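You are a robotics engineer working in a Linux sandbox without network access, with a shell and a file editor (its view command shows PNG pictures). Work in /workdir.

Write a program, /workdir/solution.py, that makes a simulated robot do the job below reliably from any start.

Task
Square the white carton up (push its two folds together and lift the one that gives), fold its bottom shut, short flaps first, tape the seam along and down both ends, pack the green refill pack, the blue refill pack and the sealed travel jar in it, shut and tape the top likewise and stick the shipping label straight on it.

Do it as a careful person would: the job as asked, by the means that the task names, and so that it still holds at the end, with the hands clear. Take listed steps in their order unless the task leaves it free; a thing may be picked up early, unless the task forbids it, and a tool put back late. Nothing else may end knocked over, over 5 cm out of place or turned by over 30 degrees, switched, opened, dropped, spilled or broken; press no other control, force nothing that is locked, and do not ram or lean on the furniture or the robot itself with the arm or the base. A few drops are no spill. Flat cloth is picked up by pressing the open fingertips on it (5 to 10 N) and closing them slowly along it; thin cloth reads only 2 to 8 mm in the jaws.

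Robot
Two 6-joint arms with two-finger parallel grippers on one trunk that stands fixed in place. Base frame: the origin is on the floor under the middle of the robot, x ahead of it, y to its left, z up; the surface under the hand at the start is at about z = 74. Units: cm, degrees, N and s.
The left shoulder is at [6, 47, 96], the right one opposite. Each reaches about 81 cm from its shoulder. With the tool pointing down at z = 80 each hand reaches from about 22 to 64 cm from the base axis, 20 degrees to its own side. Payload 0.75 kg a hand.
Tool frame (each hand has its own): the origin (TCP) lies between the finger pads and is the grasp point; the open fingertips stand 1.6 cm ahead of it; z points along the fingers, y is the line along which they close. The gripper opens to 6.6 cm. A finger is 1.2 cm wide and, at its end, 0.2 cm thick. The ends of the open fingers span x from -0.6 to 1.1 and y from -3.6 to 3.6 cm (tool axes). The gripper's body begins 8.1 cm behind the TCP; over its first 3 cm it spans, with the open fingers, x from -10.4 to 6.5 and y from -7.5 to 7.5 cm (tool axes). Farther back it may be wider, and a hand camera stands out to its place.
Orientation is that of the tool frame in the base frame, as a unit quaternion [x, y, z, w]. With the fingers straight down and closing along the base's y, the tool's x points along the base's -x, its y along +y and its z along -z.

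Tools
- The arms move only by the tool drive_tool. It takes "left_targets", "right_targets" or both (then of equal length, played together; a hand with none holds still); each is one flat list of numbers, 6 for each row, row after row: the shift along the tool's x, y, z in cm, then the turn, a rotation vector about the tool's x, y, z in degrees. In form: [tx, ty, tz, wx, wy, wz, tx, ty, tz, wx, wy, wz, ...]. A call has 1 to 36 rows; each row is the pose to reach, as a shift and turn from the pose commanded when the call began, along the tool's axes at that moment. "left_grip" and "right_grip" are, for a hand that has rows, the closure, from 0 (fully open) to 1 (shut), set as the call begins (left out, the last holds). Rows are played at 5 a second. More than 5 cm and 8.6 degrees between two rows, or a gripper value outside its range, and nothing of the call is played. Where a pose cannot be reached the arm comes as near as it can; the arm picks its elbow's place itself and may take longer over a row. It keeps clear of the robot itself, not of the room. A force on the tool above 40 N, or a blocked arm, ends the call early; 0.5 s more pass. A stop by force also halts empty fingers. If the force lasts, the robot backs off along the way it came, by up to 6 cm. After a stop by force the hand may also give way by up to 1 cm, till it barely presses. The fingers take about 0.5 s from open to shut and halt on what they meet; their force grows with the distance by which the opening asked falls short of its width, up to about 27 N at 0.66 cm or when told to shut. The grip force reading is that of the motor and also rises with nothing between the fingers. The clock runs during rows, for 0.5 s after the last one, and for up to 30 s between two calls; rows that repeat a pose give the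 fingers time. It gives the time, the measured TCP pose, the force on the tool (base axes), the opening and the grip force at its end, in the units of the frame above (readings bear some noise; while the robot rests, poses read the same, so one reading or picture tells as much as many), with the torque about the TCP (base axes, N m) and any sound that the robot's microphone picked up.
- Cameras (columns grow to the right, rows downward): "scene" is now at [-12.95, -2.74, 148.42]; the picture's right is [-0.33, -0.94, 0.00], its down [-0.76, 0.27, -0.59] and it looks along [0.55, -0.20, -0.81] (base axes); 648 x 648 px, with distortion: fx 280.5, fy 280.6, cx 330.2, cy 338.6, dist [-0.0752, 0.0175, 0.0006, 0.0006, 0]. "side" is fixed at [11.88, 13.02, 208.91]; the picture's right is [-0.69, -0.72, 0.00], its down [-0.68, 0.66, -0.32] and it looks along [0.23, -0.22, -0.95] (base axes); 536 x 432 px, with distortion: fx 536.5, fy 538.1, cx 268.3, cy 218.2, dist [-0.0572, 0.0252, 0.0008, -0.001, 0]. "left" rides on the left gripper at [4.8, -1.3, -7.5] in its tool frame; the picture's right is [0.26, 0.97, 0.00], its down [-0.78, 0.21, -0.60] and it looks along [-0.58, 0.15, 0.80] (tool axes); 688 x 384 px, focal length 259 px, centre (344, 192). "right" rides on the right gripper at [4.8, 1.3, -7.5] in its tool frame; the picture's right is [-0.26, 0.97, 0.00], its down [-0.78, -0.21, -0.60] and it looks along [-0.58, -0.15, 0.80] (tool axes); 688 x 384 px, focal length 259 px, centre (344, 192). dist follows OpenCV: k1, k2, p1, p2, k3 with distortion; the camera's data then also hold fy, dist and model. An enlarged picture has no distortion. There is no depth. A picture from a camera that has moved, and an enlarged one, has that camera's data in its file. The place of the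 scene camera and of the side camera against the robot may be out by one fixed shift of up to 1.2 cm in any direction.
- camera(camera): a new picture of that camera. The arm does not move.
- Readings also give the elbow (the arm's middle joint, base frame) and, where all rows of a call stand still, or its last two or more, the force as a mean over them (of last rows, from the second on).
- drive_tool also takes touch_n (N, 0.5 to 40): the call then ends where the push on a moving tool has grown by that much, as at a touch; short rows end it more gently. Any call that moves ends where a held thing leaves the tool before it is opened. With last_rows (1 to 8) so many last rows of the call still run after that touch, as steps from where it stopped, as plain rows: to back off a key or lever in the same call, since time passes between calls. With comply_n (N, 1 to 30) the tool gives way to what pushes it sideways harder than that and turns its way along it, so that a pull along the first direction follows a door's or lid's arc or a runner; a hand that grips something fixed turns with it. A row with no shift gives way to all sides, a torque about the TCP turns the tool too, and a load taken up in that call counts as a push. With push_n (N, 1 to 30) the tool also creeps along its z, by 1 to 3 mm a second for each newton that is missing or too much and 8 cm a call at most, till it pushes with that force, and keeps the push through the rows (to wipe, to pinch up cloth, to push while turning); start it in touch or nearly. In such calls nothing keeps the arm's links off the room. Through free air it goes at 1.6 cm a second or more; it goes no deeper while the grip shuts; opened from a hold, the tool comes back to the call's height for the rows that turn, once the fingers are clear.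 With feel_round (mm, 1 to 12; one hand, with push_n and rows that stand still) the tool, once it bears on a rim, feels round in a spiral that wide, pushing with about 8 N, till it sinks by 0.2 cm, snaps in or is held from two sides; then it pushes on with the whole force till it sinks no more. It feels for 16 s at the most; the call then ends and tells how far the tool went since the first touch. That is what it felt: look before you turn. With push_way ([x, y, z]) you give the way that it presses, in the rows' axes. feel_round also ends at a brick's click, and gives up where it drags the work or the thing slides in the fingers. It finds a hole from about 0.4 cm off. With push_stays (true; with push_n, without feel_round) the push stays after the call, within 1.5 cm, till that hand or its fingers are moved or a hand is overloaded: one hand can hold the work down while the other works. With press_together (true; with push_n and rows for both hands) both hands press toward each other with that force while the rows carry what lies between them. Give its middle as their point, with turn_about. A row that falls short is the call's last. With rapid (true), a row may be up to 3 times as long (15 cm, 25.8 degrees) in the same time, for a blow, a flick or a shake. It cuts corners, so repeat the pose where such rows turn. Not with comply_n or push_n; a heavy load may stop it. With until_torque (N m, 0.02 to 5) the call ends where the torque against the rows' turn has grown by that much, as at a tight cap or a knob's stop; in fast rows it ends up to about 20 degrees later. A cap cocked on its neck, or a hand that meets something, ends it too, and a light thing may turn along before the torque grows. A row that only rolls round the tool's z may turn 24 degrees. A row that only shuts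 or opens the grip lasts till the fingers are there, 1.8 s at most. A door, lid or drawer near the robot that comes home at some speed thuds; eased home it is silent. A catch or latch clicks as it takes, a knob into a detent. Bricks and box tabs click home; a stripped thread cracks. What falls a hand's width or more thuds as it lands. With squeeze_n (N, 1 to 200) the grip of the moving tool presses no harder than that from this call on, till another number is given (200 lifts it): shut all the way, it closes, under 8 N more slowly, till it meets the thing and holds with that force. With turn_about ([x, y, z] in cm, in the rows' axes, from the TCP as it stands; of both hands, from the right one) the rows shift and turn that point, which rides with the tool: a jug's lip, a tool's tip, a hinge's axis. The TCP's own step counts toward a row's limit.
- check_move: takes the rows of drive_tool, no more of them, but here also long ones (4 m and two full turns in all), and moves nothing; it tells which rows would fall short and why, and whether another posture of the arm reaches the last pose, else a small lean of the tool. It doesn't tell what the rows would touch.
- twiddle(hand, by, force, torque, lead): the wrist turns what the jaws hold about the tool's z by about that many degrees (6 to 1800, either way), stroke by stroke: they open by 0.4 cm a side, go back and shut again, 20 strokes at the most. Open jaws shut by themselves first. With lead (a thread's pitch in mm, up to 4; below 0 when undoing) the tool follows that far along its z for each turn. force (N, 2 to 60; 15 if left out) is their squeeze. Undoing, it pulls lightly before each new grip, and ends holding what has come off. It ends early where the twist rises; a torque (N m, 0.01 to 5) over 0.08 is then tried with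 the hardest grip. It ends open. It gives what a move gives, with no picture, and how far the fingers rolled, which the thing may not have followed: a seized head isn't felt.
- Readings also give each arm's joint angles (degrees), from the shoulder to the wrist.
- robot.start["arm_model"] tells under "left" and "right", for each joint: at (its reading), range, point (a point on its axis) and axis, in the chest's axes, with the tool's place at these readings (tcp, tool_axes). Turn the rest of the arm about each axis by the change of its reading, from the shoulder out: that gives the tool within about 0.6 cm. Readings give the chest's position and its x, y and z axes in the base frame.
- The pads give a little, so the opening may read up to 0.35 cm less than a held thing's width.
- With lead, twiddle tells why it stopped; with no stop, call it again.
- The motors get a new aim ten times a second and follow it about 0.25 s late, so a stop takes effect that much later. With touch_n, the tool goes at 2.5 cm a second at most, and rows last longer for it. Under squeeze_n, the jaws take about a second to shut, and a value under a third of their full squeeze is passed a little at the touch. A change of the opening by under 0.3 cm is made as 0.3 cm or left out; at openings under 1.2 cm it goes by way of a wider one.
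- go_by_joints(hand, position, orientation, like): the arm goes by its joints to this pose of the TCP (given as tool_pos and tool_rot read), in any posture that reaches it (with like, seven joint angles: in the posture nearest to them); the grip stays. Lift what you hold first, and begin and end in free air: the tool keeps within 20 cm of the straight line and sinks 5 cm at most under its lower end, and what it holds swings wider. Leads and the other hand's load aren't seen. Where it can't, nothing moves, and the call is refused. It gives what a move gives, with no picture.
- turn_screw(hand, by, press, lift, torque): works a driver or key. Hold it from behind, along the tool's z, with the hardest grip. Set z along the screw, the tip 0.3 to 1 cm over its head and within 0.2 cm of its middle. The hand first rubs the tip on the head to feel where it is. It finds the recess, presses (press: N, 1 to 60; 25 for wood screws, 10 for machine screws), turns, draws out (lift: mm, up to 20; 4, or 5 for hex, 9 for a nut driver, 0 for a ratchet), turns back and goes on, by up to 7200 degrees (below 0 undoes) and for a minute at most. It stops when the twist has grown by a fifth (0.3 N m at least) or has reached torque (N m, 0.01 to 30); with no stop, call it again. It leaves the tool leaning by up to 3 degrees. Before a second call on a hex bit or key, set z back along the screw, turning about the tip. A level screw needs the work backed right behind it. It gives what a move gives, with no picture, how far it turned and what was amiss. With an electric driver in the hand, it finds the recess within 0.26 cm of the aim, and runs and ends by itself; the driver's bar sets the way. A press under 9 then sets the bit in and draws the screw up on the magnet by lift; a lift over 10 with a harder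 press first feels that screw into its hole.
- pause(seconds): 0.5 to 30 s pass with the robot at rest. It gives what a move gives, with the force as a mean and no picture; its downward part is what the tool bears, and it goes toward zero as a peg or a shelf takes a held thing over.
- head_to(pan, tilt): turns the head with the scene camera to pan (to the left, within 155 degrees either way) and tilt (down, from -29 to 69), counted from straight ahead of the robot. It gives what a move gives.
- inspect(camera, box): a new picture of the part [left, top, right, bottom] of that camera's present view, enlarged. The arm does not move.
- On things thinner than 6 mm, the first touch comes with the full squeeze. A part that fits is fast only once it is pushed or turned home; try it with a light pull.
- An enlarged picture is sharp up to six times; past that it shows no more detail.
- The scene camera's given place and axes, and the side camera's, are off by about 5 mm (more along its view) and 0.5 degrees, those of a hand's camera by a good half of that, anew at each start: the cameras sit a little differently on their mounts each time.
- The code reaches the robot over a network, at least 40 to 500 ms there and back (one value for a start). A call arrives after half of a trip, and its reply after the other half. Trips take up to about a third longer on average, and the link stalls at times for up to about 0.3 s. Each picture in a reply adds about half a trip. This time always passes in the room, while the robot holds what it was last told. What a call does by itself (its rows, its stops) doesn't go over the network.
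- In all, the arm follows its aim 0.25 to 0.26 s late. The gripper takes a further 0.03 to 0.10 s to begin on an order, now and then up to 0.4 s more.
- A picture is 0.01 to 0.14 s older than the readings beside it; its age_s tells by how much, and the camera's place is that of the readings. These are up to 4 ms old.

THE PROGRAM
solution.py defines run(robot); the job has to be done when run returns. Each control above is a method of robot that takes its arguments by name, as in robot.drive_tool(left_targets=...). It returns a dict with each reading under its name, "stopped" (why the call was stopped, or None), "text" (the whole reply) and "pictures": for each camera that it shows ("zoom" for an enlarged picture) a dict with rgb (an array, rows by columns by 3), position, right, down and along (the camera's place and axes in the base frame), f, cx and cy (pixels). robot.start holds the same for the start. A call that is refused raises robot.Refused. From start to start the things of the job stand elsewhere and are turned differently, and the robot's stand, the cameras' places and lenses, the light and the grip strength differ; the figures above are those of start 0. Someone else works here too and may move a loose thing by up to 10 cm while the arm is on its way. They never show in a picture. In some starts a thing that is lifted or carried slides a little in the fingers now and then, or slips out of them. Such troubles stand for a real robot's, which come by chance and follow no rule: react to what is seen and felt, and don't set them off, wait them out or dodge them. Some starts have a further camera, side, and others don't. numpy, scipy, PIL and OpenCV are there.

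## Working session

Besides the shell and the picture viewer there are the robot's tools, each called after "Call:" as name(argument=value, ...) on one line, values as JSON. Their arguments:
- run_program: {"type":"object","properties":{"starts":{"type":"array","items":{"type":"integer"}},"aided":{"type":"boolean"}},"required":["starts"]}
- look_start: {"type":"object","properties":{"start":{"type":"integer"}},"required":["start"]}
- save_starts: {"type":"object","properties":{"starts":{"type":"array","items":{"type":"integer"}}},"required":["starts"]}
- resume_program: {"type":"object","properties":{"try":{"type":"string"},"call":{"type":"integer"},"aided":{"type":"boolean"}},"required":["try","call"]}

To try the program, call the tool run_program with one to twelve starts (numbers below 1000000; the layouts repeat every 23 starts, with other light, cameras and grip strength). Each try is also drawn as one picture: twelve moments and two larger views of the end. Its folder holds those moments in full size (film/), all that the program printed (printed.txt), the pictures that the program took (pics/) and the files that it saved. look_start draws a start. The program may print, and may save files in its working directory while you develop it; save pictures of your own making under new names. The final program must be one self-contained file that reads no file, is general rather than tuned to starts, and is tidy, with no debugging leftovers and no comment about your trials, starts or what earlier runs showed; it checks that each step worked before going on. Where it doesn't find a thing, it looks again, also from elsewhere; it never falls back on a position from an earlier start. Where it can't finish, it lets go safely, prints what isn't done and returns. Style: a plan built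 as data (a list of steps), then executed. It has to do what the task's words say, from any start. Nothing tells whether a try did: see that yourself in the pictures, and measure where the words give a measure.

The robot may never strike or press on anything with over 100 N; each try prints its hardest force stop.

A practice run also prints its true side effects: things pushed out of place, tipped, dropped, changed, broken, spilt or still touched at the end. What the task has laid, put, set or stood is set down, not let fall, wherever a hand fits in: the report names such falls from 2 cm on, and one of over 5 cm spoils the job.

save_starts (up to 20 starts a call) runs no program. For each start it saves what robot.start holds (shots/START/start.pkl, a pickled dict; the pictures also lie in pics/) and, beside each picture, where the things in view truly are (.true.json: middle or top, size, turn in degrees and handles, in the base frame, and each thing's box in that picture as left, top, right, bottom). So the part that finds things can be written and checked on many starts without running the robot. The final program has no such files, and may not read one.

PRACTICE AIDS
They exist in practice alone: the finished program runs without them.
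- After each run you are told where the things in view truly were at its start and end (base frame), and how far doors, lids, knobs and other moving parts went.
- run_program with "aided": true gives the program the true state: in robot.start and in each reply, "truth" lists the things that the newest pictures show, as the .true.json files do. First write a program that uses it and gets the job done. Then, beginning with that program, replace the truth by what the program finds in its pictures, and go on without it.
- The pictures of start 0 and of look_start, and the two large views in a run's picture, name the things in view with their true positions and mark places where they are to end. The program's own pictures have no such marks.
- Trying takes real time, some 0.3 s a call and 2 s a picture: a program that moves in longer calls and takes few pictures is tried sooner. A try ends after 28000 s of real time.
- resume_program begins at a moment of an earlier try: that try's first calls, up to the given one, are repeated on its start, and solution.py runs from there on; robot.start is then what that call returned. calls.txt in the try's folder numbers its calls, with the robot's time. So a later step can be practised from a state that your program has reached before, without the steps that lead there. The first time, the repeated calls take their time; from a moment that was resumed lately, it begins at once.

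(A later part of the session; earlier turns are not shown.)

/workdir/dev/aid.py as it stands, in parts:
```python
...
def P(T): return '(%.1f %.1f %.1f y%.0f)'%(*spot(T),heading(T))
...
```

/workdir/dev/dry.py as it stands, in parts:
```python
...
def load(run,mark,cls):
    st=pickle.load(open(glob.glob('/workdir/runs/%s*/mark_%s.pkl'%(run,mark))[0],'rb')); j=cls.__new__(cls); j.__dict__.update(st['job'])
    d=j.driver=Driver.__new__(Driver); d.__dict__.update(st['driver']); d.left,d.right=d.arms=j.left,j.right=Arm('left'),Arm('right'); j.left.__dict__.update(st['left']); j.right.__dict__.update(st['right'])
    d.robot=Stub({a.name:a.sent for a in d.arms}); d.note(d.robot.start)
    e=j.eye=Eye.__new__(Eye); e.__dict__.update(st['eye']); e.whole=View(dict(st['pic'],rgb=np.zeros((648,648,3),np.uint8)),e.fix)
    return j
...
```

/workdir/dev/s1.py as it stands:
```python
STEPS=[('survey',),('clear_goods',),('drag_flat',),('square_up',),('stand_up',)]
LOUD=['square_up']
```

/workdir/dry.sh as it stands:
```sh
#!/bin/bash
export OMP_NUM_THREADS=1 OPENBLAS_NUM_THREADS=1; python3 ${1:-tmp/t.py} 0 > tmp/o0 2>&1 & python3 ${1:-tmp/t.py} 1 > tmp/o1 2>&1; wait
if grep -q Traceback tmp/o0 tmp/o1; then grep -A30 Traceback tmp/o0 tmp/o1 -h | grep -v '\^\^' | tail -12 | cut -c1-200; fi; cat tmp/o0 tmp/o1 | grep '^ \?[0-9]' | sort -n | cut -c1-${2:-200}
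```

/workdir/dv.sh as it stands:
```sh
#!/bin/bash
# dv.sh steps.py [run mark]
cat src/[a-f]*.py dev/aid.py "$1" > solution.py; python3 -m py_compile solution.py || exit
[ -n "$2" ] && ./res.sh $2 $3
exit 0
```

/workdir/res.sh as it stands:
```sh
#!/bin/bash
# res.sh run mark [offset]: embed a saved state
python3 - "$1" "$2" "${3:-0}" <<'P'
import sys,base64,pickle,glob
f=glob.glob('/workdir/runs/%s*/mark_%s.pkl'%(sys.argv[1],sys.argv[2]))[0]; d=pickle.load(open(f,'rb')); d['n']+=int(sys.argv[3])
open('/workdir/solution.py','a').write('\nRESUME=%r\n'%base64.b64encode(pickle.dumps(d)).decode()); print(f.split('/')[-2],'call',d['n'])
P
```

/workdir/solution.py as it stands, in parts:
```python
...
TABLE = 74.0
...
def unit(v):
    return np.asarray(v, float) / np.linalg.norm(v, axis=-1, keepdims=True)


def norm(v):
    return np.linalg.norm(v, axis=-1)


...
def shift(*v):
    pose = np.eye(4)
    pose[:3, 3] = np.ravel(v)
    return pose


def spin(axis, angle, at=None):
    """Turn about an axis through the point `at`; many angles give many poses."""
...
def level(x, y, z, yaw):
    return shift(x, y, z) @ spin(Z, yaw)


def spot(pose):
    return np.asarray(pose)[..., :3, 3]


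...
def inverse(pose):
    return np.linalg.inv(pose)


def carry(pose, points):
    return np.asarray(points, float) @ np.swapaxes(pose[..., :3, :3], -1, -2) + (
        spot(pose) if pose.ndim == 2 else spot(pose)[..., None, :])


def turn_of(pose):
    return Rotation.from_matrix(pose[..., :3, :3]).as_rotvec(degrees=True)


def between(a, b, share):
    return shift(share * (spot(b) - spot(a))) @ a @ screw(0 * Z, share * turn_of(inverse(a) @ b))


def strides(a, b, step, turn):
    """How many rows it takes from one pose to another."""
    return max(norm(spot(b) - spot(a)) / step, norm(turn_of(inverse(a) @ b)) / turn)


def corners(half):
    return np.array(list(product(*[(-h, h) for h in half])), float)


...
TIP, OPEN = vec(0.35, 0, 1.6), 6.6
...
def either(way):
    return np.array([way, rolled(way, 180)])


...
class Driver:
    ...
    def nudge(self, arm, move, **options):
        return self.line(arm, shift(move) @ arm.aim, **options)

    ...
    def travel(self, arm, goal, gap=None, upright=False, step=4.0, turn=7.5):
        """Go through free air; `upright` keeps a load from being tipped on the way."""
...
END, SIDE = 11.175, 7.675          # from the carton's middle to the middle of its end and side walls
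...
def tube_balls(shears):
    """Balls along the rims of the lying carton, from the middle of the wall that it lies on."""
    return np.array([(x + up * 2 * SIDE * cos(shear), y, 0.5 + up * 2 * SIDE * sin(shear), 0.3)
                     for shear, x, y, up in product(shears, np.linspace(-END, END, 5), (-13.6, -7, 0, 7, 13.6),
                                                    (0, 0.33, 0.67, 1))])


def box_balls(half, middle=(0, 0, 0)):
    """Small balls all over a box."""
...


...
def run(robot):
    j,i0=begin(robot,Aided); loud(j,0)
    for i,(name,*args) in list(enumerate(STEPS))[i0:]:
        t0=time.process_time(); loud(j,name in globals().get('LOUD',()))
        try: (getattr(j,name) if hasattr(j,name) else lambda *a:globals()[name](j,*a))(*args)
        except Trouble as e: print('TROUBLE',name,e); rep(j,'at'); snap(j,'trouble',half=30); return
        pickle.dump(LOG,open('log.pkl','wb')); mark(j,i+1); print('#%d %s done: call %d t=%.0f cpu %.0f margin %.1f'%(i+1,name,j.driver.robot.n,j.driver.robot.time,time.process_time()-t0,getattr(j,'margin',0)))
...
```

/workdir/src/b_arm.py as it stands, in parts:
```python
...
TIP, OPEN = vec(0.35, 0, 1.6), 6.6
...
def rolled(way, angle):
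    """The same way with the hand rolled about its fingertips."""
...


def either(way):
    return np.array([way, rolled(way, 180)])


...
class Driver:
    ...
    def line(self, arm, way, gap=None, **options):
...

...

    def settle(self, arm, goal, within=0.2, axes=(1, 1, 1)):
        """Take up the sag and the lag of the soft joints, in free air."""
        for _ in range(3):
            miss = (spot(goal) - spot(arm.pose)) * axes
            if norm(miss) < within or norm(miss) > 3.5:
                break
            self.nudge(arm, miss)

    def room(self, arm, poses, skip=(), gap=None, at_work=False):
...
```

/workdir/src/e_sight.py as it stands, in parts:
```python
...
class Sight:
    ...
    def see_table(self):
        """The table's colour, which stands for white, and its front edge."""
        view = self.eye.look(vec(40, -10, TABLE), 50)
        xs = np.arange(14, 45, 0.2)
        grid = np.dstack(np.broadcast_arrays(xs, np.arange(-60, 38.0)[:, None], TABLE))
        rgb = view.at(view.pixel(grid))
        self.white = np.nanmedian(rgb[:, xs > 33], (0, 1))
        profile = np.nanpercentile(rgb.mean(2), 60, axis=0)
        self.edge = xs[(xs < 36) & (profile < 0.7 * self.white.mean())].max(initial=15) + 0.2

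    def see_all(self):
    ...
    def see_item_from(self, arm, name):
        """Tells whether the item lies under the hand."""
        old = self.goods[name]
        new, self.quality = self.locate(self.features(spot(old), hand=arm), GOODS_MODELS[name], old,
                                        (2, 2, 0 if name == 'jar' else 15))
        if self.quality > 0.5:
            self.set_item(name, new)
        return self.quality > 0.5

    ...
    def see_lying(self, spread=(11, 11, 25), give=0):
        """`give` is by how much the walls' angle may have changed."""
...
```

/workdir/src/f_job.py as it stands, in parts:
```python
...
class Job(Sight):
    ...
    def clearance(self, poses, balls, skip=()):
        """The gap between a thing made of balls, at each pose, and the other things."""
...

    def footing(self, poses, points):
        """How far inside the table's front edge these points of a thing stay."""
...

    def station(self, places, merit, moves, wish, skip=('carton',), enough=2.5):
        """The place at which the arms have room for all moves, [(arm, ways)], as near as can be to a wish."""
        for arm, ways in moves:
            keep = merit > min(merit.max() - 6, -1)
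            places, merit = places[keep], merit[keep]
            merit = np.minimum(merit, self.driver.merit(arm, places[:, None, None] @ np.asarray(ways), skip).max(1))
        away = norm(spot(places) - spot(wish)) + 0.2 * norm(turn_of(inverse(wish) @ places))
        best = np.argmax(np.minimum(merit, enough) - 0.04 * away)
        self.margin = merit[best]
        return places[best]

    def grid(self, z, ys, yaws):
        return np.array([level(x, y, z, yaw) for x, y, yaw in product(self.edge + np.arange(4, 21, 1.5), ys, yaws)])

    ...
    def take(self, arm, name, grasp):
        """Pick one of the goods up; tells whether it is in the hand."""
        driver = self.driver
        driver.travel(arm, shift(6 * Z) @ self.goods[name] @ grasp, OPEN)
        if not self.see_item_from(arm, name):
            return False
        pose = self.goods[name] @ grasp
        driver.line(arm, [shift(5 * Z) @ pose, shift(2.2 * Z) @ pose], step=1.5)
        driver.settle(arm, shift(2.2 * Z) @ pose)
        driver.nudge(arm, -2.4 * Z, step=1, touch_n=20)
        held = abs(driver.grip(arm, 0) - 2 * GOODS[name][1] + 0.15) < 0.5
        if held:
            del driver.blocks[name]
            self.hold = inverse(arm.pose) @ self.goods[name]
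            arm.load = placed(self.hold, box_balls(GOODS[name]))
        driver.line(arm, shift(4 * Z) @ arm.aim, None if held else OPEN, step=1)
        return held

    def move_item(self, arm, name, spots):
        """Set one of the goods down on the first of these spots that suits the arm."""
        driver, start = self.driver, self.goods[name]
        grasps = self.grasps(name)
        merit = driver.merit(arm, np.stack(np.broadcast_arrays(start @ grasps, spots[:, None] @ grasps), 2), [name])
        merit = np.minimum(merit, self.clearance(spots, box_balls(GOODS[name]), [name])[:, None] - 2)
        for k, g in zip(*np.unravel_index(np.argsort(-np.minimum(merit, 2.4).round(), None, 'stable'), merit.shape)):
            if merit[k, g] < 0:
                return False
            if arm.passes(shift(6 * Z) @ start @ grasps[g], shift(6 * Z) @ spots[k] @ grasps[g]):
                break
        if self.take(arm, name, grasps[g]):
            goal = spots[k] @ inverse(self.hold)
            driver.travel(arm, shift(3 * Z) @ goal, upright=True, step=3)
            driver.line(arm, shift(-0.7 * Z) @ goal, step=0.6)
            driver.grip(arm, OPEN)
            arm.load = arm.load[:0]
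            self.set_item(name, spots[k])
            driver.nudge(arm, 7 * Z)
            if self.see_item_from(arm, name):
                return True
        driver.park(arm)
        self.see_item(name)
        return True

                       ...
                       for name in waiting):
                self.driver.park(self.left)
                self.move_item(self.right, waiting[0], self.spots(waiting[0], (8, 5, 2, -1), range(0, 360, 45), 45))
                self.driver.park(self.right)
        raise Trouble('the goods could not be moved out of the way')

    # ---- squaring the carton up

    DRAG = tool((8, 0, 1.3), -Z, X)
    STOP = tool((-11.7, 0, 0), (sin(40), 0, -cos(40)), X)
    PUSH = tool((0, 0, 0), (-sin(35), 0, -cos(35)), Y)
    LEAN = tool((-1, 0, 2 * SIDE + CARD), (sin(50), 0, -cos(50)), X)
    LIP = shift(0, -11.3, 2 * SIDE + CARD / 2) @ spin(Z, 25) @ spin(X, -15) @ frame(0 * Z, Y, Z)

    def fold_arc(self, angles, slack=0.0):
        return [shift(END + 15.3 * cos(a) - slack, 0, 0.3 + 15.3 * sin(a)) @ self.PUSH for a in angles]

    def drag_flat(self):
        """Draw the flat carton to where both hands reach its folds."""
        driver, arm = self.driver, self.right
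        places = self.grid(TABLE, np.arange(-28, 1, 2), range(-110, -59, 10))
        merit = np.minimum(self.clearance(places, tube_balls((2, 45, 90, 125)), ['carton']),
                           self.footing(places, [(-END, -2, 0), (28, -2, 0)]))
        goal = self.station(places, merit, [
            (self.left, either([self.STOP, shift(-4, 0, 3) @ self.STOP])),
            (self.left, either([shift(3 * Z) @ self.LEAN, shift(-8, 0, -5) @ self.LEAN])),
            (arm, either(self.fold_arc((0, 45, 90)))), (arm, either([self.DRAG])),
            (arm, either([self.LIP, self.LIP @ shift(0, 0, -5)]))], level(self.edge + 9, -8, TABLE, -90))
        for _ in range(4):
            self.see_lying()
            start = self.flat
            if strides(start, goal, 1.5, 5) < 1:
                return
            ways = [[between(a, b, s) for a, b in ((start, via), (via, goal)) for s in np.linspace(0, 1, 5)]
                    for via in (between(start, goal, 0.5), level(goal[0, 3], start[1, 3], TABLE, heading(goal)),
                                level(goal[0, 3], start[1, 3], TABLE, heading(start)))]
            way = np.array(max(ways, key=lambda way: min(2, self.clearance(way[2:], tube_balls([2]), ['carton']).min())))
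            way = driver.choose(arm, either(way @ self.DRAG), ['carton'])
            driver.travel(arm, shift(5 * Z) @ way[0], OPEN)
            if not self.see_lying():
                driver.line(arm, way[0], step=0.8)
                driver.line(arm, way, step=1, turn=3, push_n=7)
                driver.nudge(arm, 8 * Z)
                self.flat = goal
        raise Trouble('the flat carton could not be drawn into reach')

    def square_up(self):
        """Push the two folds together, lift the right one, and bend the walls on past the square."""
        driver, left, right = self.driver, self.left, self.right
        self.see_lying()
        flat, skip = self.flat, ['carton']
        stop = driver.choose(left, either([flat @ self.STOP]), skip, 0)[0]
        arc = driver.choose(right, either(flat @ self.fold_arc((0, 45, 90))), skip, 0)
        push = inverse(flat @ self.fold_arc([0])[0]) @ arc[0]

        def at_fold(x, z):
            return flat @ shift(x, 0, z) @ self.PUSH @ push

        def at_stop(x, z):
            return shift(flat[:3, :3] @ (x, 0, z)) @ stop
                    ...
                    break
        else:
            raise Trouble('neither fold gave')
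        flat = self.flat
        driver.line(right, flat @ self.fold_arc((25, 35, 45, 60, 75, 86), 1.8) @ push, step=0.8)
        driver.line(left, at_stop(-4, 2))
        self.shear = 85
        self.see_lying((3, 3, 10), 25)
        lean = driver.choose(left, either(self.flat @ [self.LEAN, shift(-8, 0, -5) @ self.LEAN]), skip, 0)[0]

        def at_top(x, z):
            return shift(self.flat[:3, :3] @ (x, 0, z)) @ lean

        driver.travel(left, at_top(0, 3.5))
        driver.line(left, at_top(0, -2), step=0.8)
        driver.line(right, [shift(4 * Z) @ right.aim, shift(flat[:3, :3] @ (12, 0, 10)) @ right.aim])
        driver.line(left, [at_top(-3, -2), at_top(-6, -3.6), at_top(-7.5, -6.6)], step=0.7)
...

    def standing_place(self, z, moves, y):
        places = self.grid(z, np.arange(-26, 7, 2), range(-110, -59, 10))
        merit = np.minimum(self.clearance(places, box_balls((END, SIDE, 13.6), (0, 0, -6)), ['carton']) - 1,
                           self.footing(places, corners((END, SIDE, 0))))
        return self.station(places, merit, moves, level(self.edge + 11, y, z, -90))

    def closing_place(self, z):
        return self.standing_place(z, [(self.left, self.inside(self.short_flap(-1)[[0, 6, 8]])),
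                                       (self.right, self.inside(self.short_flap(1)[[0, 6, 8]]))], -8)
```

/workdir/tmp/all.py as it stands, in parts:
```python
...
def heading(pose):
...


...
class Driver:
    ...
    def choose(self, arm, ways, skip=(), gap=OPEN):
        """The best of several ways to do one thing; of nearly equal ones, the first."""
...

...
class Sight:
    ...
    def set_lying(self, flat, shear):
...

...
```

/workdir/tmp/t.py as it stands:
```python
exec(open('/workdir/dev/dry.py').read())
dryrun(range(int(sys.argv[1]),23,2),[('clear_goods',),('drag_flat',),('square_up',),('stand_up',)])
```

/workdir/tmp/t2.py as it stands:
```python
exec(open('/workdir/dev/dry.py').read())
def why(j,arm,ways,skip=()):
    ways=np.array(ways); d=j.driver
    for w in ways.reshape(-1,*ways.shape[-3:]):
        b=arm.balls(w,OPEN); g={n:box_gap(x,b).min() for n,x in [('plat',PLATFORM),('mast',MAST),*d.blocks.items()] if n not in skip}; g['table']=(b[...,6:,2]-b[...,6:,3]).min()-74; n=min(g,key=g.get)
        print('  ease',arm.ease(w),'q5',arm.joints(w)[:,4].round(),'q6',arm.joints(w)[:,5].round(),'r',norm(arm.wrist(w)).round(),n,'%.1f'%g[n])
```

View /workdir/tmp/m.png

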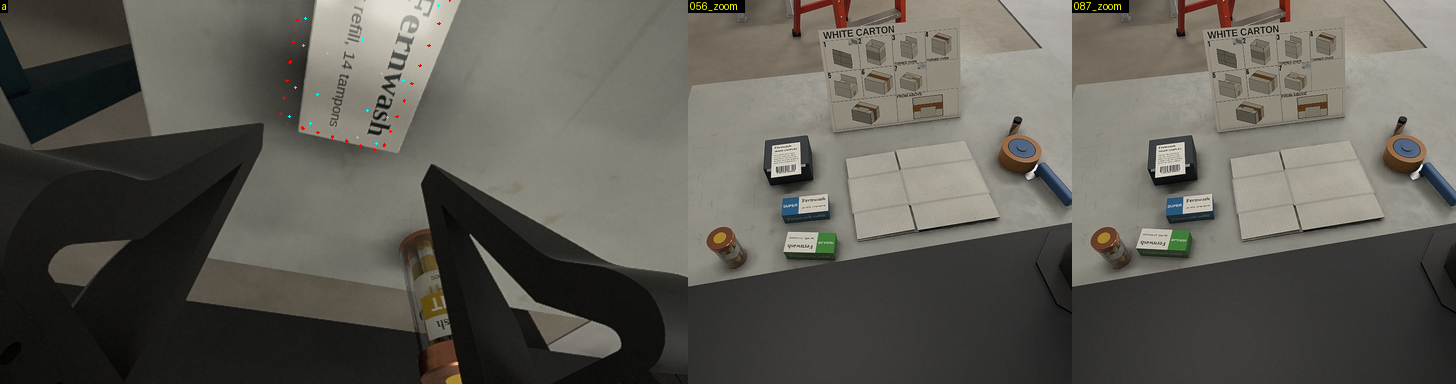

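```bash
cd /workdir; python3 - <<'E'
s=open('src/e_sight.py').read()
s=s.replace('''        profile = np.nanpercentile(rgb.mean(2), 60, axis=0)
        self.edge = xs[(xs < 36) & (profile < 0.7 * self.white.mean())].max(initial=15) + 0.2
''','''        profile = np.nanmedian(rgb.mean(2), axis=0)
        self.edge = xs[2 + np.argmax(profile[4:] - profile[:-4])]
''').replace("xs = np.arange(14, 45, 0.2)","xs = np.arange(16, 38, 0.2)").replace("np.nanmedian(rgb[:, xs > 33], (0, 1))","np.nanmedian(rgb[:, xs > 32], (0, 1))")
s=s.replace("if self.quality > 0.5:","if self.quality > 0.42:").replace("return self.quality > 0.5","return self.quality > 0.42")
open('src/e_sight.py','w').write(s)
s=open('src/f_job.py').read()
s=s.replace("driver.travel(arm, shift(6 * Z) @ self.goods[name] @ grasp, OPEN)","driver.travel(arm, shift(8 * Z) @ self.goods[name] @ grasp, OPEN)")
s=s.replace("driver.nudge(arm, 7 * Z)\n            if self.see_item_from","driver.nudge(arm, 9 * Z)\n            if self.see_item_from")
a=s.index("    def station("); b=s.index("    def grid(")
s=s[:a]+'''    def station(self, places, merit, moves, wish, now=None):
        """The place at which the arms have room for all moves, [(arm, ways)], as near as can be to a wish.

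        merit(places) is the room that the carton itself has. If the place `now` is nearly as good, it is kept.
        """
        def rated(places, floor):
            rating = merit(places)
            for arm, ways in moves:
                keep = rating > min(rating.max() - 6, floor)
                places, rating = places[keep], rating[keep]
                rating = np.minimum(rating, self.driver.merit(arm, places[:, None, None] @ np.asarray(ways), ['carton']).max(1))
            return places, np.minimum(rating, 2.5)

        places, rating = rated(places, -1)
        away = norm(spot(places) - spot(wish)) + 0.2 * norm(turn_of(inverse(wish) @ places))
        best = np.argmax(rating - 0.04 * away)
        self.margin = rating[best]
        if now is not None and rated(now[None], -1)[1][0] > min(rating[best] - 0.8, 1.2):
            return now
        return places[best]

'''+s[b:]
a=s.index("    def drag_flat("); b=s.index("            ways = [[between(a, b, s)")
s=s[:a]+'''    def squaring_place(self):
        def merit(places):
            return np.minimum(self.clearance(places, tube_balls((2, 45, 90, 125)), ['carton']) + 0.5,
                              self.footing(places, [(-END, -2, 0), (28, -2, 0)]))

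        return self.station(self.grid(TABLE, np.arange(-28, 1, 2), range(-110, -59, 10)), merit, [
            (self.left, either([self.STOP, shift(-4, 0, 3) @ self.STOP])),
            (self.left, either([shift(3 * Z) @ self.LEAN, shift(-8, 0, -5) @ self.LEAN])),
            (self.right, either(self.fold_arc((0, 45, 90)))), (self.right, either([self.DRAG])),
            (self.right, either([self.LIP, self.LIP @ shift(0, 0, -5)]))], self.flat, self.flat)

    def drag_flat(self):
        """Draw the flat carton to where both hands reach its folds."""
        driver, arm = self.driver, self.right
        for _ in range(5):
            self.see_lying()
            start, goal = self.flat, self.squaring_place()
            if goal is start:
                return
            goal = shift(0.8 * unit(spot(goal) - spot(start))) @ goal
'''+s[b:]
a=s.index("    def standing_place"); b=s.index("    def closing_place")
s=s[:a]+'''    def standing_place(self, z, moves, y, now=None):
        def merit(places):
            return np.minimum(self.clearance(places, box_balls((END, SIDE, 13.6), (0, 0, -6)), ['carton']) - 1,
                              self.footing(places, corners((END, SIDE, 0))))

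        places = self.grid(z, np.arange(-26, 7, 2), range(-110, -59, 10))
        return self.station(places, merit, moves, level(self.edge + 11, y, z, -90), now)

'''+s[b:]
open('src/f_job.py','w').write(s)
E
./dry.sh | cut -c1-90 | awk 'NR%2==0 || /!!|Err/'; ./dv.sh dev/s1.py 084 2; sed -i "s/^    j,i0=begin(robot,Aided); loud(j,0)/    j,i0=begin(robot,Aided); loud(j,0); j.see_table()/" solution.py
```

```text
 1 e25 drag_ (37.6 -11.5 y-80) m1.9 stand (36.7 -16.0 y-90) m2.5 t162 cpu4
 3 e23 drag_ (35.6 -5.2 y-70) m1.7 stand (34.1 -12.0 y-90) m2.5 t134 cpu2
 5 e22 drag_ (40.3 -12.1 y-80) m2.1 stand (33.5 -10.0 y-90) m2.5 t139 cpu2
 7 e24 drag_ (36.5 -13.6 y-80) m1.0 stand (35.7 -14.0 y-90) m2.5 t135 cpu2
 9 e22 drag_ (36.4 -13.2 y-80) m1.3 stand (33.5 -10.0 y-90) m2.5 t179 cpu3
11 e26 drag_ (38.5 -3.3 y-70) m2.2 stand (38.8 -14.0 y-100) m2.5 t134 cpu3
13 e31 drag_ (42.1 -11.2 y-80) m2.5 stand (45.3 -26.0 y-110) m2.5 t145 cpu2
15 e23 drag_ (37.0 -11.2 y-80) m1.6 stand (34.1 -12.0 y-90) m2.5 t147 cpu2
17 e29 drag_ (41.7 -11.3 y-80) m2.5 stand (43.7 -20.0 y-110) m2.5 t143 cpu2
19 e22 drag_ (29.7 -21.8 y-90) m0.6 stand (32.0 -10.0 y-90) m2.3 t151 cpu2
21 e30 drag_ (37.7 -11.3 y-80) m1.9 stand (42.6 -24.0 y-100) m2.5 t131 cpu2
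084_start12 call 109
```

Call:
resume_program(try="runs/084_start12", call=109, aided=true)

```text
start 12: the program ran to its end; ended at 318 s after 56 calls; force stops 0; side effects: none; picture: runs/085_start12/film.png
truly, at the start (base frame, cm): white carton middle [40.0, -12.5, 74.2], turned -90.0 degrees; refill pack middle [26.2, 9.2, 76.0], turned 78.0 degrees; white carton inside top [34.5, -12.5, 81.8], turned -90.0 degrees; refill pack middle [37.0, 10.0, 76.0], turned -93.0 degrees; sealed travel jar middle [27.2, 27.3, 79.1], turned 106.0 degrees; shipping label middle [50.0, 14.0, 81.5], turned -90.0 degrees; white carton left bottom flap middle [30.5, -9.0, 74.8], turned to 0.0 degrees (shut 90.0, open 0.0); white carton left wall middle [40.0, -9.0, 74.8], turned to 2.0 degrees (shut 90.0, open 0.0); white carton front bottom flap middle [30.1, -12.5, 74.2], turned to 0.0 degrees (shut 90.0, open 0.0); white carton left top flap middle [49.5, -9.0, 74.8], turned to 0.0 degrees (shut 90.0, open 0.0); white carton front top flap middle [49.9, -12.5, 74.2], turned to 0.0 degrees (shut 90.0, open 0.0); white carton back bottom flap middle [30.1, -27.5, 75.1], turned to 0.0 degrees (shut 90.0, open 0.0); white carton back wall middle [40.0, -27.5, 75.1], turned to 178.0 degrees (shut 90.0, open 0.0); white carton back top flap middle [49.9, -27.5, 75.1], turned to 0.0 degrees (shut 90.0, open 0.0); label feeder middle [52.6, 14.0, 77.7], turned -90.0 degrees
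truly, at the end (base frame, cm): white carton middle [35.6, -6.0, 74.2], turned -88.0 degrees; refill pack middle [60.8, 37.8, 76.0], turned 0.0 degrees; white carton inside top [30.2, -6.2, 81.8], turned -88.0 degrees; refill pack middle [43.3, 37.7, 76.0], turned -179.0 degrees; sealed travel jar middle [27.2, 27.3, 79.1], turned 106.0 degrees; shipping label middle [50.0, 14.0, 81.5], turned -90.0 degrees; white carton back wall middle [36.2, -20.9, 75.1], turned to 178.0 degrees (shut 90.0, open 0.0); white carton back top flap middle [46.1, -20.5, 75.1], turned to 0.0 degrees (shut 90.0, open 0.0); white carton back bottom flap middle [26.3, -21.3, 75.1], turned to 0.0 degrees (shut 90.0, open 0.0); white carton left wall middle [35.5, -2.5, 74.8], turned to 2.0 degrees (shut 90.0, open 0.0); white carton front top flap middle [45.5, -5.6, 74.2], turned to 0.1 degrees (shut 90.0, open 0.0); white carton front bottom flap middle [25.7, -6.4, 74.2], turned to 0.1 degrees (shut 90.0, open 0.0); white carton left top flap middle [45.0, -2.1, 74.8], turned to 0.0 degrees (shut 90.0, open 0.0); white carton left bottom flap middle [26.0, -2.8, 74.8], turned to 0.0 degrees (shut 90.0, open 0.0); label feeder middle [52.6, 14.0, 77.7], turned -90.0 degrees; leaflet middle [74.9, -20.0, 87.3], turned -90.0 degrees
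truly, parts that move: white carton left bottom flap turns from 90 (shut) to 0 (open) degrees: 0 at the start, 0 to 0 on the way, 0 at the end; white carton left wall turns from 90 (shut) to 0 (open) degrees: 2 at the start, 2 to 2 on the way, 2 at the end; white carton front bottom flap turns from 90 (shut) to 0 (open) degrees: 0 at the start, 0 to 0.1 on the way, 0.1 at the end; white carton left top flap turns from 90 (shut) to 0 (open) degrees: 0 at the start, 0 to 0 on the way, 0 at the end; white carton front top flap turns from 90 (shut) to 0 (open) degrees: 0 at the start, 0 to 0.1 on the way, 0.1 at the end; white carton back bottom flap turns from 90 (shut) to 0 (open) degrees: 0 at the start, 0 to 0 on the way, 0 at the end; white carton back wall turns from 90 (shut) to 0 (open) degrees: 178 at the start, 178 to 178 on the way, 178 at the end; white carton back top flap turns from 90 (shut) to 0 (open) degrees: 0 at the start, 0 to 0 on the way, 0 at the end
   v7 lying (39.6 -12.5 74.0 y-90) sh 2 q 0.71 
   v8 lying (39.6 -12.5 74.0 y-90) sh 2 q 0.68 true (40.0 -12.5 y-90) z 74.7 sh 2
   push [('r', [-6.5, -11.8, 10.4])] []
   v9 lying (37.5 -5.7 74.0 y-89) sh 2 q 0.66 true (37.9 -5.7 y-89) z 74.7 sh 2
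   v10 lying (37.5 -5.7 74.0 y-89) sh 2 q 0.66 true (37.9 -5.7 y-89) z 74.7 sh 2
   push [('r', [-8.9, -9.2, 12.7])] []
   v11 lying (36.0 -5.9 74.0 y-89) sh 2 q 0.66 true (36.3 -5.8 y-89) z 74.7 sh 2
   v12 lying (35.9 -5.9 74.0 y-89) sh 2 q 0.66 true (36.3 -5.8 y-89) z 74.7 sh 2
   push [('r', [-9.2, -7.5, 10.4])] []
   v13 lying (35.4 -6.0 74.0 y-89) sh 2 q 0.64 true (35.8 -5.9 y-89) z 74.7 sh 2
   v14 lying (35.4 -6.0 74.0 y-88) sh 2 q 0.63 true (35.8 -5.9 y-89) z 74.7 sh 2
   push [('r', [-8.6, -8.6, 10.2])] []
   v15 lying (35.4 -5.8 74.0 y-88) sh 2 q 0.60 true (35.7 -5.8 y-88) z 74.7 sh 2
   v16 lying (35.4 -5.9 74.0 y-88) sh 2 q 0.62 true (35.7 -5.8 y-88) z 74.7 sh 2
   push [('r', [-9.4, -8.0, 12.5])] []
TROUBLE drag_flat the flat carton could not be drawn into reach
   at l tip [ 21.5  52.  106. ] err [-0.2 -0.  -0.4] F [-0.2  0.2 -0.3] w 6.6 ease 7.0
   at r tip [ 36.3 -14.4  81.3] err [-0.6 -0.5 -2. ] F [ 0.3  0.3 -7.1] w 6.58 ease 5.6
```

```bash
cd /workdir; python3 - <<'E'
s=open('src/f_job.py').read()
s=s.replace("            goal = shift(0.8 * unit(spot(goal) - spot(start))) @ goal\n","")
s=s.replace('''                driver.line(arm, way, step=1, turn=3, push_n=7)
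''','''                driver.line(arm, way, step=1, turn=3, push_n=7)
                driver.settle(arm, way[-1], 0.5, X + Y, push_n=7)
''')
open('src/f_job.py','w').write(s)
s=open('src/b_arm.py').read()
s=s.replace("def settle(self, arm, goal, within=0.2, axes=(1, 1, 1)):","def settle(self, arm, goal, within=0.2, axes=(1, 1, 1), **options):").replace("            self.nudge(arm, miss)\n","            self.nudge(arm, miss, **options)\n").replace("joints, in free air.","joints.").replace("norm(miss) > 3.5","norm(miss) > 4.5")
open('src/b_arm.py','w').write(s)
E
./dv.sh dev/s1.py 084 2; sed -i "s/^    j,i0=begin(robot,Aided); loud(j,0)/    j,i0=begin(robot,Aided); loud(j,0); j.see_table()/" solution.py
```

```text
084_start12 call 109
```

Call:
resume_program(try="runs/084_start12", call=109, aided=true)

```text
start 12: the program ran to its end; ended at 320 s after 58 calls; force stops 0; side effects: none; picture: runs/086_start12/film.png
truly, at the start (base frame, cm): white carton middle [40.0, -12.5, 74.2], turned -90.0 degrees; refill pack middle [26.2, 9.2, 76.0], turned 78.0 degrees; white carton inside top [34.5, -12.5, 81.8], turned -90.0 degrees; refill pack middle [37.0, 10.0, 76.0], turned -93.0 degrees; sealed travel jar middle [27.2, 27.3, 79.1], turned 106.0 degrees; shipping label middle [50.0, 14.0, 81.5], turned -90.0 degrees; white carton left bottom flap middle [30.5, -9.0, 74.8], turned to 0.0 degrees (shut 90.0, open 0.0); white carton left wall middle [40.0, -9.0, 74.8], turned to 2.0 degrees (shut 90.0, open 0.0); white carton front bottom flap middle [30.1, -12.5, 74.2], turned to 0.0 degrees (shut 90.0, open 0.0); white carton left top flap middle [49.5, -9.0, 74.8], turned to 0.0 degrees (shut 90.0, open 0.0); white carton front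 top flap middle [49.9, -12.5, 74.2], turned to 0.0 degrees (shut 90.0, open 0.0); white carton back bottom flap middle [30.1, -27.5, 75.1], turned to 0.0 degrees (shut 90.0, open 0.0); white carton back wall middle [40.0, -27.5, 75.1], turned to 178.0 degrees (shut 90.0, open 0.0); white carton back top flap middle [49.9, -27.5, 75.1], turned to 0.0 degrees (shut 90.0, open 0.0); label feeder middle [52.6, 14.0, 77.7], turned -90.0 degrees
truly, at the end (base frame, cm): white carton middle [36.5, -5.7, 74.2], turned -87.0 degrees; refill pack middle [60.8, 37.8, 76.0], turned 0.0 degrees; white carton inside top [31.0, -6.0, 81.8], turned -87.0 degrees; refill pack middle [43.3, 37.7, 76.0], turned -179.0 degrees; sealed travel jar middle [27.2, 27.3, 79.1], turned 106.0 degrees; shipping label middle [50.0, 14.0, 81.5], turned -90.0 degrees; white carton back wall middle [37.3, -20.7, 75.1], turned to 178.0 degrees (shut 90.0, open 0.0); white carton back top flap middle [47.2, -20.1, 75.1], turned to 0.0 degrees (shut 90.0, open 0.0); white carton back bottom flap middle [27.4, -21.2, 75.1], turned to 0.0 degrees (shut 90.0, open 0.0); white carton left wall middle [36.3, -2.2, 74.8], turned to 2.0 degrees (shut 90.0, open 0.0); white carton front top flap middle [46.3, -5.2, 74.2], turned to 0.0 degrees (shut 90.0, open 0.0); white carton front bottom flap middle [26.6, -6.2, 74.2], turned to 0.1 degrees (shut 90.0, open 0.0); white carton left top flap middle [45.8, -1.7, 74.8], turned to 0.0 degrees (shut 90.0, open 0.0); white carton left bottom flap middle [26.8, -2.7, 74.8], turned to 0.0 degrees (shut 90.0, open 0.0); label feeder middle [52.6, 14.0, 77.7], turned -90.0 degrees; leaflet middle [74.9, -20.0, 87.3], turned -90.0 degrees
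truly, parts that move: white carton left bottom flap turns from 90 (shut) to 0 (open) degrees: 0 at the start, 0 to 0 on the way, 0 at the end; white carton left wall turns from 90 (shut) to 0 (open) degrees: 2 at the start, 2 to 2 on the way, 2 at the end; white carton front bottom flap turns from 90 (shut) to 0 (open) degrees: 0 at the start, 0 to 0.1 on the way, 0.1 at the end; white carton left top flap turns from 90 (shut) to 0 (open) degrees: 0 at the start, 0 to 0 on the way, 0 at the end; white carton front top flap turns from 90 (shut) to 0 (open) degrees: 0 at the start, 0 to 0 on the way, 0 at the end; white carton back bottom flap turns from 90 (shut) to 0 (open) degrees: 0 at the start, 0 to 0 on the way, 0 at the end; white carton back wall turns from 90 (shut) to 0 (open) degrees: 178 at the start, 178 to 178 on the way, 178 at the end; white carton back top flap turns from 90 (shut) to 0 (open) degrees: 0 at the start, 0 to 0 on the way, 0 at the end
   v7 lying (39.7 -12.5 74.0 y-90) sh 2 q 0.70 
   v8 lying (39.7 -12.5 74.0 y-90) sh 2 q 0.69 true (40.0 -12.5 y-90) z 74.7 sh 2
   push [('r', [-6.7, -11.5, 10.2])] []
   push [('r', [-5.9, -9.6, 9.0])] []
   v9 lying (37.7 -5.7 74.0 y-90) sh 2 q 0.69 true (38.1 -5.7 y-91) z 74.7 sh 2
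   v10 lying (37.7 -5.7 74.0 y-91) sh 2 q 0.70 true (38.1 -5.7 y-91) z 74.7 sh 2
   push [('r', [-10.0, -9.2, 11.1])] []
   push [('r', [-11.4, -7.5, 9.9])] []
   v11 lying (36.9 -5.9 74.0 y-88) sh 2 q 0.67 true (37.4 -5.9 y-89) z 74.7 sh 2
   v12 lying (37.0 -5.9 74.0 y-88) sh 2 q 0.66 true (37.4 -5.9 y-89) z 74.7 sh 2
   push [('r', [-10.1, -8.6, 10.1])] []
   v13 lying (36.4 -5.9 74.0 y-88) sh 2 q 0.64 true (36.8 -5.9 y-88) z 74.7 sh 2
   v14 lying (36.4 -5.9 74.0 y-88) sh 2 q 0.65 true (36.8 -5.9 y-88) z 74.7 sh 2
   push [('r', [-6.5, -5.3, 10.7])] []
   v15 lying (36.1 -5.9 74.0 y-87) sh 2 q 0.65 true (36.5 -5.8 y-88) z 74.7 sh 2
   v16 lying (36.1 -5.9 74.0 y-87) sh 2 q 0.66 true (36.5 -5.8 y-88) z 74.7 sh 2
   push [('r', [-0.8, -1.1, 6.8])] []
TROUBLE drag_flat the flat carton could not be drawn into reach
   at l tip [ 21.5  52.  106. ] err [-0.2 -0.  -0.4] F [-0.4  1.2 -1. ] w 6.6 ease 7.0
   at r tip [ 37.1 -14.1  81.3] err [-0.6 -0.5 -2. ] F [ 1.1  2.  -7.6] w 6.58 ease 5.4
```

```bash
cd /workdir; python3 - <<'E'
s=open('src/f_job.py').read()
s=s.replace("if now is not None and rated(now[None], -1)[1][0] > min(rating[best] - 0.8, 1.2):","if now is not None and (rated(now[None], -1)[1][0] > min(rating[best] - 0.8, 1.2)\n                                or strides(now, places[best], 1.6, 5) < 1):")
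open('src/f_job.py','w').write(s)
E
./dv.sh dev/s1.py 084 2; sed -i "s/^    j,i0=begin(robot,Aided); loud(j,0)/    j,i0=begin(robot,Aided); loud(j,0); j.see_table()/" solution.py
```

```text
084_start12 call 109
```

Call:
resume_program(try="runs/084_start12", call=109, aided=true)

```text
start 12: the program ran to its end; ended at 323 s after 59 calls; force stops 0; side effects: none; picture: runs/087_start12/film.png
truly, at the start (base frame, cm): white carton middle [40.0, -12.5, 74.2], turned -90.0 degrees; refill pack middle [26.2, 9.2, 76.0], turned 78.0 degrees; white carton inside top [34.5, -12.5, 81.8], turned -90.0 degrees; refill pack middle [37.0, 10.0, 76.0], turned -93.0 degrees; sealed travel jar middle [27.2, 27.3, 79.1], turned 106.0 degrees; shipping label middle [50.0, 14.0, 81.5], turned -90.0 degrees; white carton left bottom flap middle [30.5, -9.0, 74.8], turned to 0.0 degrees (shut 90.0, open 0.0); white carton left wall middle [40.0, -9.0, 74.8], turned to 2.0 degrees (shut 90.0, open 0.0); white carton front bottom flap middle [30.1, -12.5, 74.2], turned to 0.0 degrees (shut 90.0, open 0.0); white carton left top flap middle [49.5, -9.0, 74.8], turned to 0.0 degrees (shut 90.0, open 0.0); white carton front top flap middle [49.9, -12.5, 74.2], turned to 0.0 degrees (shut 90.0, open 0.0); white carton back bottom flap middle [30.1, -27.5, 75.1], turned to 0.0 degrees (shut 90.0, open 0.0); white carton back wall middle [40.0, -27.5, 75.1], turned to 178.0 degrees (shut 90.0, open 0.0); white carton back top flap middle [49.9, -27.5, 75.1], turned to 0.0 degrees (shut 90.0, open 0.0); label feeder middle [52.6, 14.0, 77.7], turned -90.0 degrees
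truly, at the end (base frame, cm): white carton middle [36.4, -5.9, 74.2], turned -87.0 degrees; refill pack middle [60.8, 37.8, 76.0], turned 0.0 degrees; white carton inside top [31.0, -6.2, 81.8], turned -87.0 degrees; refill pack middle [43.3, 37.7, 76.0], turned -179.0 degrees; sealed travel jar middle [27.2, 27.3, 79.1], turned 106.0 degrees; shipping label middle [50.0, 14.0, 81.5], turned -90.0 degrees; white carton back wall middle [37.3, -20.8, 75.1], turned to 178.0 degrees (shut 90.0, open 0.0); white carton back top flap middle [47.2, -20.2, 75.1], turned to 0.0 degrees (shut 90.0, open 0.0); white carton left wall middle [36.2, -2.4, 74.8], turned to 2.0 degrees (shut 90.0, open 0.0); white carton back bottom flap middle [27.5, -21.4, 75.1], turned to 0.0 degrees (shut 90.0, open 0.0); white carton front top flap middle [46.3, -5.3, 74.2], turned to 0.1 degrees (shut 90.0, open 0.0); white carton front bottom flap middle [26.6, -6.5, 74.2], turned to 0.1 degrees (shut 90.0, open 0.0); white carton left top flap middle [45.7, -1.8, 74.8], turned to 0.0 degrees (shut 90.0, open 0.0); white carton left bottom flap middle [26.7, -2.9, 74.8], turned to 0.0 degrees (shut 90.0, open 0.0); label feeder middle [52.6, 14.0, 77.7], turned -90.0 degrees; leaflet middle [74.9, -20.0, 87.3], turned -90.0 degrees
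truly, parts that move: white carton left bottom flap turns from 90 (shut) to 0 (open) degrees: 0 at the start, 0 to 0 on the way, 0 at the end; white carton left wall turns from 90 (shut) to 0 (open) degrees: 2 at the start, 2 to 2 on the way, 2 at the end; white carton front bottom flap turns from 90 (shut) to 0 (open) degrees: 0 at the start, 0 to 0.1 on the way, 0.1 at the end; white carton left top flap turns from 90 (shut) to 0 (open) degrees: 0 at the start, 0 to 0 on the way, 0 at the end; white carton front top flap turns from 90 (shut) to 0 (open) degrees: 0 at the start, 0 to 0.1 on the way, 0.1 at the end; white carton back bottom flap turns from 90 (shut) to 0 (open) degrees: 0 at the start, 0 to 0 on the way, 0 at the end; white carton back wall turns from 90 (shut) to 0 (open) degrees: 178 at the start, 178 to 178 on the way, 178 at the end; white carton back top flap turns from 90 (shut) to 0 (open) degrees: 0 at the start, 0 to 0 on the way, 0 at the end
   v7 lying (39.6 -12.5 74.0 y-90) sh 2 q 0.70 
   v8 lying (39.6 -12.5 74.0 y-90) sh 2 q 0.68 true (40.0 -12.5 y-90) z 74.7 sh 2
   push [('r', [-6.9, -11.8, 10.5])] []
   push [('r', [-5.4, -9.2, 7.4])] []
   v9 lying (37.6 -5.7 74.0 y-90) sh 2 q 0.69 true (38.0 -5.7 y-90) z 74.7 sh 2
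   v10 lying (37.6 -5.7 74.0 y-90) sh 2 q 0.68 true (38.0 -5.7 y-90) z 74.7 sh 2
   push [('r', [-8.8, -8.2, 10.4])] []
   push [('r', [-9.6, -8.9, 10.3])] []
   v11 lying (36.8 -5.9 74.0 y-89) sh 2 q 0.67 true (37.1 -5.9 y-89) z 74.7 sh 2
   v12 lying (36.8 -5.9 74.0 y-89) sh 2 q 0.67 true (37.1 -5.9 y-89) z 74.7 sh 2
   push [('r', [-8.8, -9.1, 9.9])] []
   push [('r', [-9.6, -8.0, 11.4])] []
   v13 lying (36.6 -5.8 74.0 y-87) sh 2 q 0.66 true (37.0 -5.8 y-88) z 74.7 sh 2
   v14 lying (36.6 -5.9 74.0 y-87) sh 2 q 0.65 true (37.0 -5.8 y-88) z 74.7 sh 2
   push [('r', [-10.2, -9.0, 13.3])] []
   v15 lying (36.2 -6.0 74.0 y-87) sh 2 q 0.64 true (36.5 -5.9 y-87) z 74.7 sh 2
   v16 lying (36.2 -5.9 74.0 y-87) sh 2 q 0.66 true (36.5 -5.9 y-87) z 74.7 sh 2
   push [('r', [-3.2, -3.2, 10.5])] []
TROUBLE drag_flat the flat carton could not be drawn into reach
   at l tip [ 21.5  52.  106. ] err [-0.2 -0.  -0.4] F [-0.3  0.2  0.5] w 6.6 ease 7.0
   at r tip [ 37.  -14.1  81.3] err [-0.7 -0.5 -2. ] F [ 0.5  0.9 -7. ] w 6.58 ease 5.5
```

```bash
cd /workdir; cat > tmp/t3.py <<'E'
exec(open('/workdir/tmp/t2.py').read())
j=load('084',2,Dry); j.edge=22; j.set_lying(level(36.4,-5.9,74,-87),2); g=j.squaring_place(); print(P(g),j.margin)
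for f in (j.flat,g):
    print('clear',j.clearance(f,tube_balls((2,45,90,125)),['carton']))
    for arm,w in((j.left,[j.STOP, shift(-4, 0, 3) @ j.STOP]),(j.right,j.fold_arc((0,45,90))),(j.right,[j.LIP,j.LIP@shift(0,0,-5)])): why(j,arm,f@either(w),['carton'])
E
python3 tmp/t3.py
```

```text
(35.0 -6.0 74.0 y-70) 1.3514589628856104
clear -1.276438961692404
  ease [4.6 5.1] q5 [26. 29.] q6 [-148. -147.] r [40. 37.] table 1.9
  ease [4.7 5.3] q5 [27. 29.] q6 [31. 31.] r [41. 37.] feeder 0.8
  ease [ 8.4 10.4  9.9] q5 [42. 50. 48.] q6 [39. 64. 87.] r [33. 34. 38.] gun -2.0
  ease [ 8.4 10.4  9.9] q5 [42. 50. 48.] q6 [-140. -114.  -92.] r [33. 34. 38.] gun 3.4
  ease [11.7 11.1] q5 [62. 66.] q6 [-117. -118.] r [32. 29.] plat 0.9
  ease [11.5 11.5] q5 [62. 66.] q6 [62. 61.] r [32. 30.] plat 0.8
clear 1.0805466052385035
  ease [1.9 2.1] q5 [16. 17.] q6 [-114. -115.] r [36. 32.] table 1.9
  ease [1.9 2.2] q5 [16. 17.] q6 [64. 63.] r [36. 32.] table 1.9
  ease [ 7.5 11.4 12.6] q5 [57. 64. 62.] q6 [47. 61. 76.] r [43. 42. 43.] gun -2.0
  ease [ 7.7 11.5 12.7] q5 [56. 64. 62.] q6 [-133. -118. -103.] r [43. 42. 43.] gun 3.2
  ease [8.3 6.4] q5 [60. 62.] q6 [-102. -103.] r [24. 20.] plat 1.4
  ease [8.5 6.6] q5 [60. 62.] q6 [77. 76.] r [24. 21.] plat 1.1
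```

```bash
cd /workdir; python3 - <<'E'
s=open('src/f_job.py').read()
s=s.replace("self.grid(TABLE, np.arange(-28, 1, 2), range(-110, -59, 10)), merit","self.grid(TABLE, np.arange(-28, 1), [heading(self.flat)]), merit")
a=s.index("            ways = [[between(a, b, s)"); b=s.index("            way = driver.choose(arm, either(way @ self.DRAG)")
s=s[:a]+'''            vias = between(start, goal, 0.5), shift((spot(goal) - spot(start)) * X) @ start
            ways = [[between(a, b, s) for a, b in ((start, via), (via, goal)) for s in np.linspace(0, 1, 5)] for via in vias]
            way = np.array(max(ways, key=lambda way: min(2, self.clearance(way[2:], tube_balls([2]), ['carton']).min())))
'''+s[b:]
s=s.replace("driver.line(arm, way, step=1, turn=3, push_n=7)","driver.line(arm, way, step=1, push_n=7)")
open('src/f_job.py','w').write(s)
E
./dry.sh | cut -c1-90 | sed 's/stand.*y-[0-9]*)//; s/drag_//' | paste - -
```

```text
 0 e25  (38.4 -13.0 y-80) m1.9  m2.5 t144 cpu2	 1 e25  (38.2 -13.0 y-90) m1.7  m2.5 t156 cpu3
 2 e24  (38.1 -12.0 y-90) m1.1  m2.5 t148 cpu2	 3 e23  (35.6 -4.0 y-62) m0.3 !!square_up: the left arm cannot reach far enough t86 c
 4 e23  (37.1 -13.0 y-83) m1.4  m2.5 t136 cpu3	 5 e22  (38.0 -9.0 y-75) m2.0  m2.5 t145 cpu2
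 6 e25  (36.1 -14.0 y-92) m0.6  m2.4 t155 cpu2	 7 e24  (34.2 -15.0 y-96) m0.6  m2.5 t136 cpu2
 8 e24  (38.3 -12.0 y-83) m1.2  m2.5 t149 cpu2	 9 e22  (32.0 -19.0 y-88) m0.6  m2.5 t174 cpu2
10 e22  (36.9 -13.0 y-75) m1.0  m2.5 t131 cpu2	11 e26  (35.8 -7.0 y-58) m0.4 !!stand_up: the right arm cannot reach far enough t129 
12 e24  (40.0 -12.5 y-90) m1.3  m2.5 t117 cpu1	13 e31  (43.8 -13.0 y-77) m2.5  m2.5 t146 cpu1
14 e23  (40.5 -10.0 y-77) m2.5  m2.5 t147 cpu2	15 e23  (37.1 -13.0 y-82) m1.5  m2.5 t140 cpu1
16 e26  (40.5 -11.3 y-81) m2.5  m2.5 t110 cpu1	17 e29  (40.7 -13.0 y-89) m2.0  m2.5 t144 cpu2
18 e23  (37.3 -13.0 y-80) m1.7  m2.5 t115 cpu2	19 e22  (30.5 -18.0 y-88) m0.6  m2.3 t152 cpu2
20 e21  (40.2 -20.0 y-76) m-1.1  m2.5 t156 cpu3	21 e30  (39.6 -13.0 y-76) m1.9  m2.5 t125 cpu1
22 e26  (38.6 -13.0 y-85) m1.9  m2.5 t126 cpu2	
```

```bash
cd /workdir; python3 - <<'E'
s=open('src/b_arm.py').read()
s=s.replace('''def either(way):
    return np.array([way, rolled(way, 180)])
''','''def either(way, swings=(0,)):
    """A way with both rolls of the hand, and swung about the upright through the fingertips."""
    ways = [[spin(Z, swing, carry(pose, TIP)) @ pose for pose in way] for swing in swings]
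    return np.array([rolled(way, roll) for way in ways for roll in (0, 180)])
''')
open('src/b_arm.py','w').write(s)
s=open('src/f_job.py').read()
s=s.replace("either([self.STOP, shift(-4, 0, 3) @ self.STOP])","either([self.STOP, shift(-4, 0, 3) @ self.STOP], self.SWINGS)")
s=s.replace("either([shift(3 * Z) @ self.LEAN, shift(-8, 0, -5) @ self.LEAN])","either([shift(3 * Z) @ self.LEAN, shift(-8, 0, -5) @ self.LEAN], self.SWINGS)")
s=s.replace("either([flat @ self.STOP])","either(flat @ [self.STOP, shift(-4, 0, 3) @ self.STOP], self.SWINGS)")
s=s.replace("either(self.flat @ [self.LEAN, shift(-8, 0, -5) @ self.LEAN])","either(self.flat @ [self.LEAN, shift(-8, 0, -5) @ self.LEAN], self.SWINGS)")
s=s.replace("    DRAG = tool","    SWINGS = (0, 20, -20)\n    DRAG = tool")
open('src/f_job.py','w').write(s)
E
./dry.sh | cut -c1-110 | grep '!!\|Err\|^20\|^ 3'; ./dv.sh dev/s1.py 084 2; sed -i "s/^    j,i0=begin(robot,Aided); loud(j,0)/    j,i0=begin(robot,Aided); loud(j,0); j.see_table()/" solution.py
```

```text
 3 e23 drag_ (35.6 -13.0 y-62) m0.8 !!stand_up: no free way for the right arm t113 cpu3
20 e21 drag_ (40.2 -20.0 y-76) m-1.1 stand (32.7 -22.0 y-90) m2.5 t152 cpu2
084_start12 call 109
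```

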